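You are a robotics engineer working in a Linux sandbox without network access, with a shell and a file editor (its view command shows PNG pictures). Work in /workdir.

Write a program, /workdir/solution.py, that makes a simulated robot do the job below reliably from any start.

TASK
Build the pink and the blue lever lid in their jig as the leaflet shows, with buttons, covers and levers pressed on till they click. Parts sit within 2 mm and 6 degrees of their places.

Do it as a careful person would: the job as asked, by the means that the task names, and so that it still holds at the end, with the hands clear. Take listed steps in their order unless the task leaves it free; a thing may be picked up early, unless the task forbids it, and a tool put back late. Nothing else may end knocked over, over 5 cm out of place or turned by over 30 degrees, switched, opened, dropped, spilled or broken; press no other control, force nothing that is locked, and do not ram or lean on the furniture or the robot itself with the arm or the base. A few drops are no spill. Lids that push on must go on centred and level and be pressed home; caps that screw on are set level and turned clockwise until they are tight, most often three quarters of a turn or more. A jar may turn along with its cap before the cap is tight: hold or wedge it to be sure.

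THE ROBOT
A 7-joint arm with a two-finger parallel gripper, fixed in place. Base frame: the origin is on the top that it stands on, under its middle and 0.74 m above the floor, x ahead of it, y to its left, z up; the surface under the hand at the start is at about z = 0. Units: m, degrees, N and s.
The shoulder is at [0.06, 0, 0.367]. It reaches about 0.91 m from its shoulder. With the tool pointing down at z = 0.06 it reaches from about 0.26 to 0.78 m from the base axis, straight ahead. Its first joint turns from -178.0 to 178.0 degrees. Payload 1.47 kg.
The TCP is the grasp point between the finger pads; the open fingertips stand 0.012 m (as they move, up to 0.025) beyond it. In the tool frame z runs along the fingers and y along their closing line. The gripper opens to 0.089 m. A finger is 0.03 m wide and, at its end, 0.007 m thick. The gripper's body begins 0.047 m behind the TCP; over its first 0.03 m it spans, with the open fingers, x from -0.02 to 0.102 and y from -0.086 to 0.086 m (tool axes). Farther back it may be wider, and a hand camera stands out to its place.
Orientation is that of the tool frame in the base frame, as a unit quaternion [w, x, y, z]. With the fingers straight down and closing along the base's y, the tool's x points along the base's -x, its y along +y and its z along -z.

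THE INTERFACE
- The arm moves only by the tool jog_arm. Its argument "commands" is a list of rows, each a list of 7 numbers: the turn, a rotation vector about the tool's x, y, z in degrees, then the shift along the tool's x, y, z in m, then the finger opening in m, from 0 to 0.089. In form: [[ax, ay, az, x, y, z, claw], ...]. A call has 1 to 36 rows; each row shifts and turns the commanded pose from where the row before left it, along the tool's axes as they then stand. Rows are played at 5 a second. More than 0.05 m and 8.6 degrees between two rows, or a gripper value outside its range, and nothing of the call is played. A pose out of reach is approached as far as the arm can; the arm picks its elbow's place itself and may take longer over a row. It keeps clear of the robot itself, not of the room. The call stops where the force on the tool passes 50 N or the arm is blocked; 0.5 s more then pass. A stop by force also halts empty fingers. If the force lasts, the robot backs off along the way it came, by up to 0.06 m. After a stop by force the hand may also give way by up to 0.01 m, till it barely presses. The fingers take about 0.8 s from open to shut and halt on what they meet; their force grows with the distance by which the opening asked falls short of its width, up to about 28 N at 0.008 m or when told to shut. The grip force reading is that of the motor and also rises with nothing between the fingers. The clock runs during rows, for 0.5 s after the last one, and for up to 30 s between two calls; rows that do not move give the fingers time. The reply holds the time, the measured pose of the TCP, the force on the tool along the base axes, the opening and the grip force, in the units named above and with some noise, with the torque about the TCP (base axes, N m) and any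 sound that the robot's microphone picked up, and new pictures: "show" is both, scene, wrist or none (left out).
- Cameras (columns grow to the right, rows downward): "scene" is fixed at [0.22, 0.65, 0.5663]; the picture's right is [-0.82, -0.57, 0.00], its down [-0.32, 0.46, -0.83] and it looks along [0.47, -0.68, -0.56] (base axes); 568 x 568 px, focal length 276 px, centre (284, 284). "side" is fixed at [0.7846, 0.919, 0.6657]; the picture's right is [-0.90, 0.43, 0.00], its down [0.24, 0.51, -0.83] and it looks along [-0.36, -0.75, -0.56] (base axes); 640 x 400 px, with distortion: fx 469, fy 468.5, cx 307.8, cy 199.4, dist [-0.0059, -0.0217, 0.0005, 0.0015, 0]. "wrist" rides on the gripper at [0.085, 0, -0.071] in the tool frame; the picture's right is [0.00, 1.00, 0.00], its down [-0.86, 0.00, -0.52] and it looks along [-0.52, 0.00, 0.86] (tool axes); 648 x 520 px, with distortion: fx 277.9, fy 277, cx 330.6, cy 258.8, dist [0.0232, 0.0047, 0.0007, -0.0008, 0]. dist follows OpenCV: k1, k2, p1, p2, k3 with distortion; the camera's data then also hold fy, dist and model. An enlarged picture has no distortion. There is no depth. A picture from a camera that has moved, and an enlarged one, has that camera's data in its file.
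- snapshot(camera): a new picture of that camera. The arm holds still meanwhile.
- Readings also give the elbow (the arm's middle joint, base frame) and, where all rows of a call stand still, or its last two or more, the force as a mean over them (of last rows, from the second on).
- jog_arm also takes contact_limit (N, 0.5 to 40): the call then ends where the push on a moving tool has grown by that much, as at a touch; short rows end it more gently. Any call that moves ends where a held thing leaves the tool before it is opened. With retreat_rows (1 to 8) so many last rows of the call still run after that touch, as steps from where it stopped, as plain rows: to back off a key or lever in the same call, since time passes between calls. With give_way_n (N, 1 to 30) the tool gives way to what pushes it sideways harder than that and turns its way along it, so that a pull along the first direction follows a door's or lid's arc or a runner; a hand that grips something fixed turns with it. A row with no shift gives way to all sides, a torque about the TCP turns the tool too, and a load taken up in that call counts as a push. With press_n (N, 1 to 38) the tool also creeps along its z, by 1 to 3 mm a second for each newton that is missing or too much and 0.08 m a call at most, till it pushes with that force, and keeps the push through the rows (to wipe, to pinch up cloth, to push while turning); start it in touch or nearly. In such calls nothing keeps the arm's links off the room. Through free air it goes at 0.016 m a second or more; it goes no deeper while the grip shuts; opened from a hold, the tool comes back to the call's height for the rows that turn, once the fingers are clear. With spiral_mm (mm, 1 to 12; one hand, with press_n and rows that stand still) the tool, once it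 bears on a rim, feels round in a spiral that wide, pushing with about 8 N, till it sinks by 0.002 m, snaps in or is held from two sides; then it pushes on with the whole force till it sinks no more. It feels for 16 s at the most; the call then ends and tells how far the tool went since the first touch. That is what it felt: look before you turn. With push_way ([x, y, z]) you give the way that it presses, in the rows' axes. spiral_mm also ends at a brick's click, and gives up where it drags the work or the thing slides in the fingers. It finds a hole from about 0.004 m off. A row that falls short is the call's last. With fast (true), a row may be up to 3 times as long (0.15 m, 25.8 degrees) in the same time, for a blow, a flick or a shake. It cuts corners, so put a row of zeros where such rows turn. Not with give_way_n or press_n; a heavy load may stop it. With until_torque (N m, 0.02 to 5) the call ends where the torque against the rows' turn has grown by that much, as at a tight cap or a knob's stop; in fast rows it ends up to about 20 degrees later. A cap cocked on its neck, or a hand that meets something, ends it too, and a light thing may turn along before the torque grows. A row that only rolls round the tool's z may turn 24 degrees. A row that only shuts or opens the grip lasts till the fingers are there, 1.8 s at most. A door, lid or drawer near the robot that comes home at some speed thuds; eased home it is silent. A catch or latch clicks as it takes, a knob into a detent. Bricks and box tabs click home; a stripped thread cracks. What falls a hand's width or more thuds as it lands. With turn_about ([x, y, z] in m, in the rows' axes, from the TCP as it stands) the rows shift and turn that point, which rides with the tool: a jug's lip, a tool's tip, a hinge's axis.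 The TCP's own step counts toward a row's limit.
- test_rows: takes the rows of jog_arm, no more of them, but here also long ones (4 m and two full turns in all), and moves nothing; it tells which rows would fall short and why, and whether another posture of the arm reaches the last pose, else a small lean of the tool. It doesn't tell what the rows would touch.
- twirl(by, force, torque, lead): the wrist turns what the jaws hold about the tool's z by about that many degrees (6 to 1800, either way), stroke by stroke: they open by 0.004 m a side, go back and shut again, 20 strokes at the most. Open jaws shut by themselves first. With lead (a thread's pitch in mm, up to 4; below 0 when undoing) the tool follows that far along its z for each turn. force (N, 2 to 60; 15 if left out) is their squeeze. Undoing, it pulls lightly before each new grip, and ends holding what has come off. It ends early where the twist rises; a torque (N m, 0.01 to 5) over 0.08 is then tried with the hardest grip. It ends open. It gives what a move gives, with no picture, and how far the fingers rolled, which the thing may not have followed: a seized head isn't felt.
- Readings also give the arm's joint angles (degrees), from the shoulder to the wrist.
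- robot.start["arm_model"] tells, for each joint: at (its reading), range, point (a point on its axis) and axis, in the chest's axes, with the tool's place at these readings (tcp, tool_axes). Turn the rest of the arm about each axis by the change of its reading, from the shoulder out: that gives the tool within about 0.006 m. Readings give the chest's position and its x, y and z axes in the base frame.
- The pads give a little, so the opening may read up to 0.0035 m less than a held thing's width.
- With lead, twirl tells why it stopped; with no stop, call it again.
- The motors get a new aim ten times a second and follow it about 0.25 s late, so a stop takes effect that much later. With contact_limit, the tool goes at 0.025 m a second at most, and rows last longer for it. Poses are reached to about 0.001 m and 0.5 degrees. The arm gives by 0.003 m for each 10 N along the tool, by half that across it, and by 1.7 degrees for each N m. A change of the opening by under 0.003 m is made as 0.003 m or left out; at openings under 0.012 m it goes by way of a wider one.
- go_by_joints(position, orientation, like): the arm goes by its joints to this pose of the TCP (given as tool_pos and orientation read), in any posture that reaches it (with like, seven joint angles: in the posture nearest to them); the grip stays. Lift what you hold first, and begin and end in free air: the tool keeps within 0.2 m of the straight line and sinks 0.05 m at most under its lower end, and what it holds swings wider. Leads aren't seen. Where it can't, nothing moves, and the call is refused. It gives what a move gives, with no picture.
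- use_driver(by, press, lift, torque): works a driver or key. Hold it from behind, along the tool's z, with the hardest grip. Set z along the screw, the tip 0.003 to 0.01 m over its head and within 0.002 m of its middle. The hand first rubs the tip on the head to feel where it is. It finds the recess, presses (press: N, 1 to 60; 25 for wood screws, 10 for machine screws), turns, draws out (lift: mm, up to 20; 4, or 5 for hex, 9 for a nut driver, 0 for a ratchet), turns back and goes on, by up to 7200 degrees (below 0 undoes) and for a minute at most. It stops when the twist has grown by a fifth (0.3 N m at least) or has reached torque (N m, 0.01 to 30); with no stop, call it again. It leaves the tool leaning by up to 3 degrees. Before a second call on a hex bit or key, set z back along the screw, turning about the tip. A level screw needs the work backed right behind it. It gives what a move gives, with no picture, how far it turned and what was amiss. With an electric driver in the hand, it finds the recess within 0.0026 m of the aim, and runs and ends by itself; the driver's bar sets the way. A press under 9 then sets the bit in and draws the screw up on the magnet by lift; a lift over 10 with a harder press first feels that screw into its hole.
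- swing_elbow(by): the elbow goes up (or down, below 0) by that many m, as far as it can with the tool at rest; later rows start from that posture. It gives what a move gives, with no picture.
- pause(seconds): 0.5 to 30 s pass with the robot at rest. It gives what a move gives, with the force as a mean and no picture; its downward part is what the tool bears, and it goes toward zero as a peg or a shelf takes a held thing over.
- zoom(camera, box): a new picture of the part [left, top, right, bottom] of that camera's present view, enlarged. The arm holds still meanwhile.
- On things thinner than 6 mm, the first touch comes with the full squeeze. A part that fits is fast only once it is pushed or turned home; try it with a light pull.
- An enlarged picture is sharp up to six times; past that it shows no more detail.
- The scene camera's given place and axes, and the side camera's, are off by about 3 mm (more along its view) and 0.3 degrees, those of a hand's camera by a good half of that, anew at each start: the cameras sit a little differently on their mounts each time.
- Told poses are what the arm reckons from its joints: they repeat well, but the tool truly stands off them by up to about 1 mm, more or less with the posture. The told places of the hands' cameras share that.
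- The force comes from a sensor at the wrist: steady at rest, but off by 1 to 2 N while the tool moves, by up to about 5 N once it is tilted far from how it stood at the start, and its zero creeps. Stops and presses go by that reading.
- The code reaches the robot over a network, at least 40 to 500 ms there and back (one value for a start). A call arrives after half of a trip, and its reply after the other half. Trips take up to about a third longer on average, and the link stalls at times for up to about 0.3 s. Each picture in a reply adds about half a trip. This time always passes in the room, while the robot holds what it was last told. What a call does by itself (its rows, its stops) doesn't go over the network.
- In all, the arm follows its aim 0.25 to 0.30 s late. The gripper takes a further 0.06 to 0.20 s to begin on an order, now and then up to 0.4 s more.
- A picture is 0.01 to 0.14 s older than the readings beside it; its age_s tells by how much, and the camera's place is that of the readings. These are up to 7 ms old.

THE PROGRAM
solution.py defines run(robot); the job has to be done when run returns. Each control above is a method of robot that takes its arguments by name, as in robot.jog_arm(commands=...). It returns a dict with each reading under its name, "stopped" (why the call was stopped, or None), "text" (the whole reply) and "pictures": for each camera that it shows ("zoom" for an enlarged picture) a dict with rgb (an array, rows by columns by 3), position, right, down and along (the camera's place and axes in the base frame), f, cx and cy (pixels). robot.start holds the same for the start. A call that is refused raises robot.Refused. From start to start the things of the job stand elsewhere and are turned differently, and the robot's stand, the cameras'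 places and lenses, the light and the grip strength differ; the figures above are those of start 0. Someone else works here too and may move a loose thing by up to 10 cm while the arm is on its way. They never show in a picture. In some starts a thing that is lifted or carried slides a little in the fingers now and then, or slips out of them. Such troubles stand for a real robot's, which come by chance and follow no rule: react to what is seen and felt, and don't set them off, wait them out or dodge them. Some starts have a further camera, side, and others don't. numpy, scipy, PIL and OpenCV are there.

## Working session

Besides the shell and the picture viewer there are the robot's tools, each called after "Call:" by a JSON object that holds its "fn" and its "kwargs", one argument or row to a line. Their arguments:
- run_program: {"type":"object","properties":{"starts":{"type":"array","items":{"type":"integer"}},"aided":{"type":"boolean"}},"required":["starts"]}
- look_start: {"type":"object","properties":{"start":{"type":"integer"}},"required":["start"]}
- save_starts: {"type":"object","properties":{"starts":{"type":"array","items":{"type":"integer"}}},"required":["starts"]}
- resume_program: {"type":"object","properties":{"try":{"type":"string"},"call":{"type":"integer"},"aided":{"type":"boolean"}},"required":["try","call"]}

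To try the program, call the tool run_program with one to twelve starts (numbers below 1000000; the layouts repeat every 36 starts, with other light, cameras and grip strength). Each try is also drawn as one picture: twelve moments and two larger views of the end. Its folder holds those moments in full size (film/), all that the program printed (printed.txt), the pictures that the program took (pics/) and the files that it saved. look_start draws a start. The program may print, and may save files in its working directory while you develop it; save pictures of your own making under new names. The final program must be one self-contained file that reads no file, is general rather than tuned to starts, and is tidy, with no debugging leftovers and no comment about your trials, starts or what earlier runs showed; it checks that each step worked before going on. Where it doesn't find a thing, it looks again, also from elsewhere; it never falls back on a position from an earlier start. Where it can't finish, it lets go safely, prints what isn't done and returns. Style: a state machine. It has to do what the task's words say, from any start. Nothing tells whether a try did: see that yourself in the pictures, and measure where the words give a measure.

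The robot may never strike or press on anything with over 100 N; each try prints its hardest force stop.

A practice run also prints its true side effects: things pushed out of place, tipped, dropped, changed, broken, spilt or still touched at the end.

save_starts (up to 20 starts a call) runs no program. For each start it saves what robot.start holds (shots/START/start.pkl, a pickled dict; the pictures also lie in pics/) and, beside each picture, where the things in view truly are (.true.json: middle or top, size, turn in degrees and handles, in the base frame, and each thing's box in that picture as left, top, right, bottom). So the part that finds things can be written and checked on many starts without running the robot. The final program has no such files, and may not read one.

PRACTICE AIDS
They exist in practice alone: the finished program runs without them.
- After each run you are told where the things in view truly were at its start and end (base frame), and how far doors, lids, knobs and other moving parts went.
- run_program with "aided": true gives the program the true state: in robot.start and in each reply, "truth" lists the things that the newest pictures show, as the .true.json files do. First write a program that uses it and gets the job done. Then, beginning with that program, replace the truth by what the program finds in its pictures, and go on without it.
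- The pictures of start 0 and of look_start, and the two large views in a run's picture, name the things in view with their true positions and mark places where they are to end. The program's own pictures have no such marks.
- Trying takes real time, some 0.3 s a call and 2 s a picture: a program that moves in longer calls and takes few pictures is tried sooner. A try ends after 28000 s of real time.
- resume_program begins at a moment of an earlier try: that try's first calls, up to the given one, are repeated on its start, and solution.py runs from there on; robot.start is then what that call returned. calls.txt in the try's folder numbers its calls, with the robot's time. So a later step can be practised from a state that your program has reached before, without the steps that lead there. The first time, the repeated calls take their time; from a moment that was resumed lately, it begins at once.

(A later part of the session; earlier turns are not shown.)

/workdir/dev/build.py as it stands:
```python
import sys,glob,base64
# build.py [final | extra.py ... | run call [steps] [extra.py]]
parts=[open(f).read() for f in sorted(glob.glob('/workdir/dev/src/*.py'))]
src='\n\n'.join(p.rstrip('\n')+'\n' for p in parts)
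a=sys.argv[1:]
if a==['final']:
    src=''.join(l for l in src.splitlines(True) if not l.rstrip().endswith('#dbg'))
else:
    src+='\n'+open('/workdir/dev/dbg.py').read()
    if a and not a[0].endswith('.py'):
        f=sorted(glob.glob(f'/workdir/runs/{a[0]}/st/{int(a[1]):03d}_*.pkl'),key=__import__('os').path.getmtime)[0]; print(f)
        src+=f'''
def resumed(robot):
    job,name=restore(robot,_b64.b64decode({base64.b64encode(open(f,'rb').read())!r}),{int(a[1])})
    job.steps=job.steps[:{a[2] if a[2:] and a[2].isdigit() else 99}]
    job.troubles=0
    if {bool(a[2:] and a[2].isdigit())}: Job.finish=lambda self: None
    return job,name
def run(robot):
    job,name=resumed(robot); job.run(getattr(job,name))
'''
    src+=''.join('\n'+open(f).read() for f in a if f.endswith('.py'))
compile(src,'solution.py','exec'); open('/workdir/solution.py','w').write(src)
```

Call:
{"fn": "run_program", "kwargs": {
  "starts": [153,154,155,156,157,158,159,160,161,162,163,164]
}}

```text
start 153: the program ran to its end; ended at 710 s after 496 calls; force stops 0; side effects: none; picture: runs/084_start153/film.png
truly, at the start (base frame, m): lid valve middle [0.676, 0.349, 0.023], turned -96.0 degrees; valve seal middle [0.716, 0.218, 0.006], turned 79.0 degrees; lid stopper middle [0.525, 0.32, 0.012], turned 41.0 degrees; valve spring middle [0.571, -0.041, 0.008], turned -177.0 degrees; lid valve middle [0.386, -0.227, 0.023], turned 110.0 degrees; valve seal middle [0.477, -0.017, 0.006], turned -46.0 degrees; lid stopper middle [0.555, 0.024, 0.012], turned 149.0 degrees; valve spring middle [0.366, -0.325, 0.008], turned 2.0 degrees; valve button middle [0.522, 0.203, 0.006], turned 103.0 degrees; lid cover middle [0.632, 0.107, 0.014], turned 7.0 degrees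; lid lever middle [0.771, 0.076, 0.005], turned -69.0 degrees; valve button middle [0.379, -0.166, 0.006], turned -106.0 degrees; lid cover middle [0.405, -0.091, 0.014], turned 141.0 degrees; lid lever middle [0.255, -0.314, 0.005], turned -147.0 degrees
truly, at the end (base frame, m): lid valve middle [0.367, -0.007, 0.035], turned -134.0 degrees; valve seal middle [0.367, -0.007, 0.022], turned 61.0 degrees; lid stopper middle [0.445, 0.071, 0.032], turned 13.0 degrees; valve spring middle [0.445, 0.071, 0.041], turned -165.0 degrees; lid valve middle [0.445, 0.071, 0.035], turned 157.0 degrees; valve seal middle [0.446, 0.071, 0.022], turned -27.0 degrees; lid stopper middle [0.367, -0.007, 0.032], turned 141.0 degrees; valve spring middle [0.367, -0.007, 0.041], turned 51.0 degrees; valve button middle [0.367, -0.007, 0.056], turned 75.0 degrees; lid cover middle [0.446, 0.069, 0.052], turned -47.0 degrees; lid lever middle [0.432, 0.085, 0.063], turned -48.0 degrees; valve button middle [0.445, 0.071, 0.056], turned -68.0 degrees; lid cover middle [0.368, -0.009, 0.052], turned -46.0 degrees; lid lever middle [0.353, 0.007, 0.063], turned -46.0 degrees; leaflet middle [0.603, -0.215, 0.133], turned -135.0 degrees
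lever of the blue lid: it did not click
Both lids are built.

start 154: the program ran to its end; ended at 721 s after 484 calls; force stops 0; side effects: none; picture: runs/084_start154/film.png
truly, at the start (base frame, m): lid valve middle [0.515, 0.377, 0.023], turned -57.0 degrees; valve seal middle [0.426, 0.246, 0.006], turned -69.0 degrees; lid stopper middle [0.364, 0.454, 0.012], turned 151.0 degrees; valve spring middle [0.573, 0.357, 0.008], turned 161.0 degrees; lid valve middle [0.263, -0.182, 0.023], turned 19.0 degrees; valve seal middle [0.382, 0.045, 0.006], turned -163.0 degrees; lid stopper middle [0.353, 0.124, 0.012], turned -6.0 degrees; valve spring middle [0.162, 0.012, 0.008], turned -156.0 degrees; valve button middle [0.503, 0.282, 0.006], turned 57.0 degrees; lid cover middle [0.732, 0.321, 0.014], turned 89.0 degrees; lid lever middle [0.598, 0.481, 0.005], turned 14.0 degrees; lid cover middle [0.274, 0.009, 0.014], turned 42.0 degrees; lid lever middle [0.226, -0.07, 0.018], turned -45.0 degrees
truly, at the end (base frame, m): lid valve middle [0.374, 0.283, 0.035], turned -49.0 degrees; valve seal middle [0.374, 0.283, 0.022], turned -64.0 degrees; lid stopper middle [0.374, 0.283, 0.032], turned 134.0 degrees; valve spring middle [0.374, 0.283, 0.041], turned 167.0 degrees; lid valve middle [0.297, 0.204, 0.035], turned 107.0 degrees; valve seal middle [0.297, 0.205, 0.022], turned -128.0 degrees; lid stopper middle [0.297, 0.205, 0.032], turned 10.0 degrees; valve spring middle [0.298, 0.204, 0.041], turned -91.0 degrees; valve button middle [0.374, 0.283, 0.056], turned 63.0 degrees; lid cover middle [0.375, 0.281, 0.052], turned -47.0 degrees; lid lever middle [0.36, 0.297, 0.063], turned -47.0 degrees; lid cover middle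 [0.298, 0.203, 0.052], turned -45.0 degrees; lid lever middle [0.283, 0.218, 0.063], turned -45.0 degrees; leaflet middle [0.561, 0.023, 0.133], turned -134.0 degrees
cover of the blue lid: it is no longer where it was
Both lids are built.

start 155: the program ran to its end; ended at 589 s after 437 calls; force stops 0; side effects: none; picture: runs/084_start155/film.png
truly, at the start (base frame, m): lid valve middle [0.453, 0.0, 0.023], turned 87.0 degrees; valve seal middle [0.523, 0.467, 0.006], turned -129.0 degrees; lid stopper middle [0.482, 0.342, 0.012], turned 47.0 degrees; valve spring middle [0.509, 0.012, 0.008], turned -52.0 degrees; lid valve middle [0.306, 0.281, 0.023], turned 70.0 degrees; valve seal middle [0.345, 0.014, 0.006], turned 32.0 degrees; lid stopper middle [0.407, -0.06, 0.012], turned 113.0 degrees; valve button middle [0.535, 0.271, 0.006], turned -89.0 degrees; lid cover middle [0.582, 0.151, 0.014], turned -21.0 degrees; lid lever middle [0.487, 0.139, 0.005], turned -12.0 degrees; valve button middle [0.319, -0.035, 0.006], turned 117.0 degrees; lid cover middle [0.222, -0.065, 0.014], turned -150.0 degrees; lid lever middle [0.372, -0.003, 0.005], turned -118.0 degrees; leaflet middle [0.558, -0.119, 0.133], turned -135.0 degrees
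truly, at the end (base frame, m): lid valve middle [0.374, 0.142, 0.035], turned 112.0 degrees; valve seal middle [0.296, 0.064, 0.022], turned -165.0 degrees; lid stopper middle [0.374, 0.142, 0.032], turned 32.0 degrees; valve spring middle [0.375, 0.142, 0.041], turned -20.0 degrees; lid valve middle [0.297, 0.064, 0.035], turned 33.0 degrees; valve seal middle [0.374, 0.141, 0.022], turned 57.0 degrees; lid stopper middle [0.297, 0.065, 0.032], turned 137.0 degrees; valve button middle [0.297, 0.064, 0.056], turned -107.0 degrees; lid cover middle [0.376, 0.14, 0.052], turned -45.0 degrees; lid lever middle [0.36, 0.156, 0.063], turned -45.0 degrees; valve button middle [0.374, 0.142, 0.056], turned 151.0 degrees; lid cover middle [0.298, 0.063, 0.052], turned -45.0 degrees; lid lever middle [0.283, 0.078, 0.063], turned -44.0 degrees; leaflet middle [0.558, -0.119, 0.133], turned -135.0 degrees
cover of the blue lid: it is no longer where it was
Both lids are built.

start 156: the program ran to its end; ended at 795 s after 499 calls; force stops 0; side effects: none; picture: runs/084_start156/film.png
truly, at the start (base frame, m): lid valve middle [0.533, 0.128, 0.023], turned -149.0 degrees; valve seal middle [0.599, 0.345, 0.006], turned 2.0 degrees; lid stopper middle [0.497, 0.278, 0.012], turned -169.0 degrees; valve spring middle [0.685, 0.421, 0.008], turned 162.0 degrees; lid valve middle [0.464, 0.101, 0.023], turned 146.0 degrees; valve seal middle [0.303, 0.016, 0.006], turned -135.0 degrees; lid stopper middle [0.362, -0.047, 0.012], turned -136.0 degrees; valve spring middle [0.195, -0.007, 0.008], turned 6.0 degrees; valve button middle [0.607, 0.161, 0.006], turned 146.0 degrees; lid cover middle [0.366, 0.336, 0.014], turned 171.0 degrees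; lid lever middle [0.747, 0.372, 0.005], turned 43.0 degrees; valve button middle [0.45, -0.008, 0.006], turned 23.0 degrees; lid cover middle [0.331, -0.117, 0.014], turned -43.0 degrees; lid lever middle [0.264, -0.248, 0.005], turned 69.0 degrees; leaflet middle [0.523, -0.142, 0.133], turned -137.0 degrees
truly, at the end (base frame, m): lid valve middle [0.332, 0.099, 0.035], turned -153.0 degrees; valve seal middle [0.331, 0.099, 0.022], turned -19.0 degrees; lid stopper middle [0.409, 0.177, 0.032], turned -176.0 degrees; valve spring middle [0.332, 0.099, 0.041], turned 137.0 degrees; lid valve middle [0.41, 0.177, 0.035], turned 158.0 degrees; valve seal middle [0.409, 0.177, 0.022], turned -115.0 degrees; lid stopper middle [0.332, 0.099, 0.032], turned -115.0 degrees; valve spring middle [0.409, 0.177, 0.041], turned 30.0 degrees; valve button middle [0.332, 0.099, 0.056], turned 149.0 degrees; lid cover middle [0.411, 0.175, 0.052], turned -46.0 degrees; lid lever middle [0.396, 0.191, 0.063], turned -46.0 degrees; valve button middle [0.41, 0.177, 0.056], turned 48.0 degrees; lid cover middle [0.333, 0.098, 0.052], turned -46.0 degrees; lid lever middle [0.318, 0.114, 0.063], turned -46.0 degrees; leaflet middle [0.523, -0.142, 0.133], turned -137.0 degrees
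valve of the pink lid: the fingers did not close on it
lever of the blue lid: it did not click
Both lids are built.

start 157: the program ran to its end; ended at 680 s after 488 calls; force stops 0; side effects: none; picture: runs/084_start157/film.png
truly, at the start (base frame, m): lid valve middle [0.496, 0.485, 0.023], turned 79.0 degrees; valve seal middle [0.665, 0.521, 0.006], turned -154.0 degrees; lid stopper middle [0.434, 0.183, 0.012], turned -28.0 degrees; valve spring middle [0.592, 0.45, 0.008], turned -115.0 degrees; lid valve middle [0.249, 0.1, 0.023], turned 145.0 degrees; valve seal middle [0.177, 0.025, 0.006], turned -157.0 degrees; lid stopper middle [0.34, 0.071, 0.012], turned 32.0 degrees; valve spring middle [0.182, 0.227, 0.008], turned 66.0 degrees; valve button middle [0.483, 0.229, 0.006], turned -44.0 degrees; lid cover middle [0.568, 0.266, 0.014], turned 41.0 degrees; lid lever middle [0.717, 0.321, 0.005], turned 9.0 degrees; valve button middle [0.375, 0.128, 0.006], turned -5.0 degrees; lid cover middle [0.262, 0.001, 0.014], turned -44.0 degrees; lid lever middle [0.292, -0.085, 0.005], turned 70.0 degrees; leaflet middle [0.568, 0.053, 0.133], turned -133.0 degrees
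truly, at the end (base frame, m): lid valve middle [0.296, 0.205, 0.035], turned 78.0 degrees; valve seal middle [0.296, 0.206, 0.022], turned 126.0 degrees; lid stopper middle [0.374, 0.283, 0.032], turned -16.0 degrees; valve spring middle [0.296, 0.205, 0.041], turned -118.0 degrees; lid valve middle [0.374, 0.283, 0.035], turned 148.0 degrees; valve seal middle [0.374, 0.283, 0.022], turned 128.0 degrees; lid stopper middle [0.297, 0.205, 0.032], turned 57.0 degrees; valve spring middle [0.374, 0.283, 0.041], turned 57.0 degrees; valve button middle [0.296, 0.205, 0.056], turned -30.0 degrees; lid cover middle [0.375, 0.281, 0.052], turned -46.0 degrees; lid lever middle [0.36, 0.297, 0.063], turned -45.0 degrees; valve button middle [0.374, 0.283, 0.056], turned 12.0 degrees; lid cover middle [0.298, 0.204, 0.052], turned -45.0 degrees; lid lever middle [0.283, 0.219, 0.063], turned -45.0 degrees; leaflet middle [0.568, 0.053, 0.133], turned -133.0 degrees
Both lids are built.

start 158: the program ran to its end; ended at 616 s after 465 calls; force stops 0; side effects: none; picture: runs/084_start158/film.png
truly, at the start (base frame, m): lid valve middle [0.42, 0.258, 0.023], turned -151.0 degrees; valve seal middle [0.499, 0.453, 0.006], turned 10.0 degrees; lid stopper middle [0.185, 0.475, 0.012], turned 126.0 degrees; valve spring middle [0.354, 0.239, 0.008], turned -177.0 degrees; lid valve middle [0.398, -0.026, 0.023], turned 58.0 degrees; valve seal middle [0.423, 0.155, 0.006], turned -62.0 degrees; lid stopper middle [0.28, -0.117, 0.012], turned 167.0 degrees; valve spring middle [0.324, 0.038, 0.008], turned 141.0 degrees; valve button middle [0.307, 0.289, 0.006], turned -170.0 degrees; lid cover middle [0.41, 0.594, 0.014], turned -110.0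 degrees; lid lever middle [0.306, 0.335, 0.005], turned -166.0 degrees; valve button middle [0.326, -0.041, 0.006], turned -68.0 degrees; lid cover middle [0.375, -0.283, 0.014], turned 22.0 degrees; lid lever middle [0.474, -0.113, 0.005], turned -108.0 degrees; leaflet middle [0.575, 0.158, 0.133], turned -89.0 degrees
truly, at the end (base frame, m): lid valve middle [0.264, 0.215, 0.035], turned -139.0 degrees; valve seal middle [0.266, 0.105, 0.022], turned -8.0 degrees; lid stopper middle [0.264, 0.215, 0.032], turned 96.0 degrees; valve spring middle [0.264, 0.214, 0.041], turned -162.0 degrees; lid valve middle [0.266, 0.105, 0.035], turned 91.0 degrees; valve seal middle [0.264, 0.214, 0.022], turned -42.0 degrees; lid stopper middle [0.266, 0.105, 0.032], turned -136.0 degrees; valve button middle [0.264, 0.215, 0.056], turned -171.0 degrees; lid cover middle [0.266, 0.215, 0.052], turned -2.0 degrees; lid lever middle [0.245, 0.215, 0.063], turned -1.0 degrees; valve button middle [0.266, 0.105, 0.056], turned -37.0 degrees; lid cover middle [0.268, 0.105, 0.052], turned 0.0 degrees; lid lever middle [0.246, 0.105, 0.063], turned 0.0 degrees; leaflet middle [0.575, 0.158, 0.133], turned -89.0 degrees
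lever of the pink lid: it did not click
Both lids are built.

start 159: the program ran to its end; ended at 730 s after 495 calls; force stops 0; side effects: none; picture: runs/084_start159/film.png
truly, at the start (base frame, m): lid valve middle [0.44, -0.017, 0.023], turned -31.0 degrees; valve seal middle [0.635, 0.253, 0.006], turned -75.0 degrees; lid stopper middle [0.567, 0.061, 0.012], turned 26.0 degrees; valve spring middle [0.374, -0.04, 0.008], turned 123.0 degrees; lid valve middle [0.513, 0.009, 0.023], turned -148.0 degrees; valve seal middle [0.477, -0.068, 0.006], turned -111.0 degrees; lid stopper middle [0.408, -0.105, 0.012], turned 152.0 degrees; valve spring middle [0.294, -0.105, 0.008], turned 36.0 degrees; valve button middle [0.723, 0.134, 0.006], turned -24.0 degrees; lid cover middle [0.406, 0.299, 0.014], turned 175.0 degrees; lid lever middle [0.67, 0.124, 0.005], turned -33.0 degrees; valve button middle [0.303, -0.065, 0.006], turned -69.0 degrees; lid cover middle [0.34, -0.19, 0.014], turned -36.0 degrees; lid lever middle [0.236, -0.305, 0.005], turned 83.0 degrees
truly, at the end (base frame, m): lid valve middle [0.41, 0.106, 0.035], turned -17.0 degrees; valve seal middle [0.332, 0.028, 0.022], turned -93.0 degrees; lid stopper middle [0.41, 0.106, 0.032], turned 40.0 degrees; valve spring middle [0.411, 0.106, 0.041], turned 134.0 degrees; lid valve middle [0.332, 0.028, 0.035], turned -140.0 degrees; valve seal middle [0.41, 0.106, 0.022], turned -85.0 degrees; lid stopper middle [0.331, 0.028, 0.032], turned 177.0 degrees; valve spring middle [0.332, 0.028, 0.041], turned 55.0 degrees; valve button middle [0.332, 0.028, 0.056], turned -27.0 degrees; lid cover middle [0.412, 0.105, 0.052], turned -47.0 degrees; lid lever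 middle [0.397, 0.12, 0.063], turned -47.0 degrees; valve button middle [0.41, 0.106, 0.056], turned -35.0 degrees; lid cover middle [0.333, 0.027, 0.052], turned -45.0 degrees; lid lever middle [0.318, 0.042, 0.063], turned -45.0 degrees; leaflet middle [0.593, -0.155, 0.133], turned -135.0 degrees
seal of the blue lid: the fingers did not close on it
seal of the blue lid: it is no longer where it was
Both lids are built.

start 160: the program ran to its end; ended at 717 s after 482 calls; force stops 0; side effects: none; picture: runs/084_start160/film.png
truly, at the start (base frame, m): lid valve middle [0.727, 0.295, 0.023], turned 170.0 degrees; valve seal middle [0.618, 0.462, 0.006], turned 53.0 degrees; lid stopper middle [0.484, 0.23, 0.012], turned 111.0 degrees; valve spring middle [0.557, 0.334, 0.008], turned -150.0 degrees; lid valve middle [0.358, 0.078, 0.023], turned -73.0 degrees; valve seal middle [0.203, -0.229, 0.006], turned -94.0 degrees; lid stopper middle [0.454, 0.087, 0.012], turned 100.0 degrees; valve spring middle [0.278, 0.026, 0.008], turned 87.0 degrees; valve button middle [0.559, 0.251, 0.006], turned -31.0 degrees; lid cover middle [0.453, 0.429, 0.014], turned 124.0 degrees; lid lever middle [0.582, 0.441, 0.005], turned -14.0 degrees; valve button middle [0.27, -0.128, 0.006], turned 22.0 degrees; lid cover middle [0.313, -0.047, 0.014], turned 149.0 degrees; lid lever middle [0.229, 0.114, 0.012], turned -110.0 degrees; leaflet middle [0.558, -0.049, 0.133], turned -135.0 degrees
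truly, at the end (base frame, m): lid valve middle [0.296, 0.135, 0.035], turned 179.0 degrees; valve seal middle [0.374, 0.212, 0.022], turned 47.0 degrees; lid stopper middle [0.374, 0.212, 0.032], turned 115.0 degrees; valve spring middle [0.296, 0.135, 0.041], turned -158.0 degrees; lid valve middle [0.374, 0.212, 0.035], turned -60.0 degrees; valve seal middle [0.296, 0.135, 0.022], turned -8.0 degrees; lid stopper middle [0.296, 0.135, 0.032], turned 112.0 degrees; valve spring middle [0.374, 0.212, 0.041], turned 114.0 degrees; valve button middle [0.374, 0.212, 0.056], turned -28.0 degrees; lid cover middle [0.375, 0.211, 0.052], turned -45.0 degrees; lid lever middle [0.36, 0.226, 0.063], turned -46.0 degrees; valve button middle [0.296, 0.135, 0.056], turned 87.0 degrees; lid cover middle [0.297, 0.133, 0.052], turned -45.0 degrees; lid lever middle [0.282, 0.149, 0.063], turned -45.0 degrees; leaflet middle [0.558, -0.049, 0.133], turned -135.0 degrees
cover of the blue lid: it is no longer where it was
Both lids are built.

start 161: the program ran to its end; ended at 645 s after 455 calls; force stops 0; side effects: none; picture: runs/084_start161/film.png
truly, at the start (base frame, m): lid valve middle [0.482, -0.105, 0.023], turned -10.0 degrees; valve seal middle [0.708, 0.31, 0.006], turned -27.0 degrees; lid stopper middle [0.503, 0.14, 0.012], turned 99.0 degrees; valve spring middle [0.577, 0.189, 0.008], turned 33.0 degrees; lid valve middle [0.132, -0.381, 0.023], turned -47.0 degrees; valve seal middle [0.406, -0.191, 0.006], turned -34.0 degrees; lid stopper middle [0.553, 0.013, 0.012], turned 57.0 degrees; valve spring middle [0.359, -0.428, 0.008], turned 162.0 degrees; valve button middle [0.647, 0.165, 0.006], turned 46.0 degrees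; lid cover middle [0.778, 0.075, 0.014], turned -106.0 degrees; lid lever middle [0.582, 0.106, 0.005], turned 150.0 degrees; valve button middle [0.358, -0.147, 0.006], turned 24.0 degrees; lid cover middle [0.274, -0.2, 0.014], turned -55.0 degrees; lid lever middle [0.318, -0.356, 0.005], turned -40.0 degrees; leaflet middle [0.593, -0.225, 0.133], turned -135.0 degrees
truly, at the end (base frame, m): lid valve middle [0.41, 0.036, 0.035], turned 1.0 degrees; valve seal middle [0.332, -0.042, 0.022], turned -65.0 degrees; lid stopper middle [0.41, 0.036, 0.032], turned 83.0 degrees; valve spring middle [0.41, 0.036, 0.041], turned 18.0 degrees; lid valve middle [0.332, -0.042, 0.035], turned 23.0 degrees; valve seal middle [0.41, 0.036, 0.022], turned -4.0 degrees; lid stopper middle [0.332, -0.043, 0.032], turned 60.0 degrees; valve spring middle [0.332, -0.043, 0.041], turned 179.0 degrees; valve button middle [0.332, -0.042, 0.056], turned 21.0 degrees; lid cover middle [0.412, 0.035, 0.052], turned -45.0 degrees; lid lever middle [0.396, 0.05, 0.063], turned -45.0 degrees; valve button middle [0.41, 0.036, 0.056], turned 61.0 degrees; lid cover middle [0.333, -0.044, 0.052], turned -46.0 degrees; lid lever middle [0.318, -0.029, 0.063], turned -45.0 degrees; leaflet middle [0.593, -0.225, 0.133], turned -135.0 degrees
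stopper of the blue lid: the fingers did not close on it
stopper of the blue lid: it is no longer where it was
Both lids are built.

start 162: the program ran to its end; ended at 651 s after 441 calls; force stops 0; side effects: none; picture: runs/084_start162/film.png
truly, at the start (base frame, m): lid valve middle [0.476, 0.336, 0.023], turned 17.0 degrees; valve seal middle [0.658, 0.326, 0.006], turned -25.0 degrees; lid stopper middle [0.587, 0.096, 0.012], turned -145.0 degrees; valve spring middle [0.575, 0.208, 0.008], turned -110.0 degrees; lid valve middle [0.447, 0.241, 0.023], turned -128.0 degrees; valve seal middle [0.547, -0.029, 0.006], turned -33.0 degrees; lid stopper middle [0.472, -0.069, 0.012], turned 47.0 degrees; valve spring middle [0.446, -0.164, 0.008], turned 129.0 degrees; valve button middle [0.675, 0.246, 0.006], turned 47.0 degrees; lid cover middle [0.686, 0.146, 0.014], turned 108.0 degrees; lid lever middle [0.622, 0.015, 0.005], turned -104.0 degrees; valve button middle [0.405, -0.125, 0.006], turned -115.0 degrees; lid cover middle [0.327, -0.139, 0.014], turned -44.0 degrees; lid lever middle [0.399, -0.054, 0.005], turned -107.0 degrees; leaflet middle [0.682, -0.119, 0.133], turned -134.0 degrees
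truly, at the end (base frame, m): lid valve middle [0.439, 0.063, 0.035], turned -9.0 degrees; valve seal middle [0.438, 0.063, 0.022], turned -42.0 degrees; lid stopper middle [0.515, 0.141, 0.032], turned -140.0 degrees; valve spring middle [0.516, 0.141, 0.041], turned -118.0 degrees; lid valve middle [0.516, 0.141, 0.035], turned -147.0 degrees; valve seal middle [0.515, 0.141, 0.022], turned -10.0 degrees; lid stopper middle [0.439, 0.063, 0.032], turned 61.0 degrees; valve spring middle [0.439, 0.064, 0.041], turned 160.0 degrees; valve button middle [0.439, 0.063, 0.056], turned 33.0 degrees; lid cover middle [0.517, 0.14, 0.052], turned -45.0 degrees; lid lever middle [0.501, 0.155, 0.063], turned -44.0 degrees; valve button middle [0.516, 0.141, 0.056], turned -81.0 degrees; lid cover middle [0.44, 0.062, 0.052], turned -46.0 degrees; lid lever middle [0.425, 0.077, 0.063], turned -45.0 degrees; leaflet middle [0.682, -0.119, 0.133], turned -134.0 degrees
Both lids are built.

start 163: the program ran to its end; ended at 668 s after 442 calls; force stops 0; side effects: none; picture: runs/084_start163/film.png
truly, at the start (base frame, m): lid valve middle [0.549, 0.387, 0.023], turned -91.0 degrees; valve seal middle [0.355, 0.251, 0.006], turned -92.0 degrees; lid stopper middle [0.504, 0.04, 0.012], turned 149.0 degrees; valve spring middle [0.664, 0.34, 0.008], turned -20.0 degrees; lid valve middle [0.289, 0.148, 0.023], turned -31.0 degrees; valve seal middle [0.282, -0.069, 0.006], turned 37.0 degrees; lid stopper middle [0.558, 0.225, 0.012], turned 164.0 degrees; valve spring middle [0.364, -0.057, 0.008], turned -130.0 degrees; valve button middle [0.518, 0.322, 0.006], turned 159.0 degrees; lid cover middle [0.601, 0.117, 0.014], turned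 -141.0 degrees; lid lever middle [0.629, 0.299, 0.005], turned 92.0 degrees; lid cover middle [0.471, -0.053, 0.014], turned -34.0 degrees; lid lever middle [0.286, -0.162, 0.005], turned -180.0 degrees
truly, at the end (base frame, m): lid valve middle [0.333, 0.028, 0.035], turned -124.0 degrees; valve seal middle [0.333, 0.029, 0.022], turned -123.0 degrees; lid stopper middle [0.411, 0.106, 0.032], turned 157.0 degrees; valve spring middle [0.333, 0.029, 0.041], turned -39.0 degrees; lid valve middle [0.411, 0.106, 0.035], turned -50.0 degrees; valve seal middle [0.411, 0.106, 0.022], turned 72.0 degrees; lid stopper middle [0.332, 0.029, 0.032], turned 149.0 degrees; valve spring middle [0.411, 0.106, 0.041], turned -106.0 degrees; valve button middle [0.411, 0.106, 0.056], turned 141.0 degrees; lid cover middle [0.413, 0.105, 0.052], turned -45.0 degrees; lid lever middle [0.398, 0.12, 0.063], turned -45.0 degrees; lid cover middle [0.334, 0.027, 0.052], turned -45.0 degrees; lid lever middle [0.319, 0.043, 0.063], turned -45.0 degrees; leaflet middle [0.593, -0.155, 0.133], turned -135.0 degrees
Both lids are built.

start 164: the program ran to its end; ended at 668 s after 465 calls; force stops 0; side effects: none; picture: runs/084_start164/film.png
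truly, at the start (base frame, m): lid valve middle [0.749, 0.262, 0.023], turned -123.0 degrees; valve seal middle [0.455, 0.161, 0.006], turned -52.0 degrees; lid stopper middle [0.198, 0.183, 0.012], turned 169.0 degrees; valve spring middle [0.373, 0.322, 0.008], turned 35.0 degrees; lid valve middle [0.273, -0.148, 0.023], turned -75.0 degrees; valve seal middle [0.138, -0.169, 0.006], turned 28.0 degrees; lid stopper middle [0.372, -0.03, 0.012], turned -57.0 degrees; valve spring middle [0.257, -0.091, 0.008], turned 113.0 degrees; valve button middle [0.534, 0.089, 0.006], turned 165.0 degrees; lid cover middle [0.504, 0.386, 0.014], turned 13.0 degrees; lid lever middle [0.671, 0.132, 0.005], turned -168.0 degrees; valve button middle [0.295, -0.274, 0.006], turned -118.0 degrees; lid cover middle [0.134, -0.344, 0.014], turned -2.0 degrees; lid lever middle [0.19, -0.266, 0.006], turned 142.0 degrees; leaflet middle [0.519, -0.142, 0.133], turned -133.0 degrees
truly, at the end (base frame, m): lid valve middle [0.262, 0.028, 0.035], turned -77.0 degrees; valve seal middle [0.338, 0.106, 0.022], turned -56.0 degrees; lid stopper middle [0.338, 0.106, 0.032], turned 134.0 degrees; valve spring middle [0.262, 0.028, 0.041], turned -51.0 degrees; lid valve middle [0.339, 0.106, 0.035], turned -19.0 degrees; valve seal middle [0.262, 0.027, 0.022], turned 102.0 degrees; lid stopper middle [0.261, 0.028, 0.032], turned -33.0 degrees; valve spring middle [0.338, 0.107, 0.041], turned 162.0 degrees; valve button middle [0.339, 0.106, 0.056], turned 173.0 degrees; lid cover middle [0.34, 0.105, 0.052], turned -45.0 degrees; lid lever middle [0.324, 0.12, 0.063], turned -45.0 degrees; valve button middle [0.262, 0.028, 0.056], turned -35.0 degrees; lid cover middle [0.263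, 0.026, 0.052], turned -45.0 degrees; lid lever middle [0.247, 0.041, 0.063], turned -45.0 degrees; leaflet middle [0.519, -0.142, 0.133], turned -133.0 degrees
Both lids are built.
```

```bash
cd /workdir; cp solution.py /tmp/sol_084.py; cd dev; python3 build.py final; cmp /workdir/solution.py /tmp/sol_084.py && echo same; cd /workdir; ls runs/084_start154 | head -20; ls runs/084_start154/film | head -20; ls runs/084_start154/pics | wc -l; cat runs/084_start154/printed.txt | head; head -c 600 runs/084_start154/calls.txt
```

```text
same
calls.txt
film
film.png
pics
printed.txt
solution.py
00_0s.png
01_22s.png
02_66s.png
03_96s.png
04_122s.png
05_170s.png
06_215s.png
07_309s.png
08_383s.png
09_474s.png
10_650s.png
11_721s.png
142
cover of the blue lid: it is no longer where it was
Both lids are built.
1 3.2 s jog_arm
2 5.0 s go_by_joints
3 5.9 s jog_arm
4 7.0 s pause
5 7.2 s zoom
6 10.4 s go_by_joints
7 11.9 s jog_arm
8 13.0 s pause
9 13.1 s zoom
10 16.3 s go_by_joints
11 17.4 s pause
12 17.6 s zoom
13 20.8 s go_by_joints
14 21.9 s pause
15 22.0 s zoom
16 24.2 s jog_arm
17 25.3 s pause
18 25.4 s zoom
19 31.5 s pause
20 31.6 s zoom
21 34.6 s go_by_joints
22 35.7 s pause
23 35.8 s zoom
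24 39.0 s jog_arm
25 41.5 s go_by_joints
26 42.9 s jog_arm
27 44.0 s pause
28 44.3 s zoom
29 52.0 s go_by_joints
30 53.1 s pause
31 53.3 s zoom
32 60.5 s jog_arm
33 62.1 s go_by_joints
34 63.8 s go_by_joints
35
```

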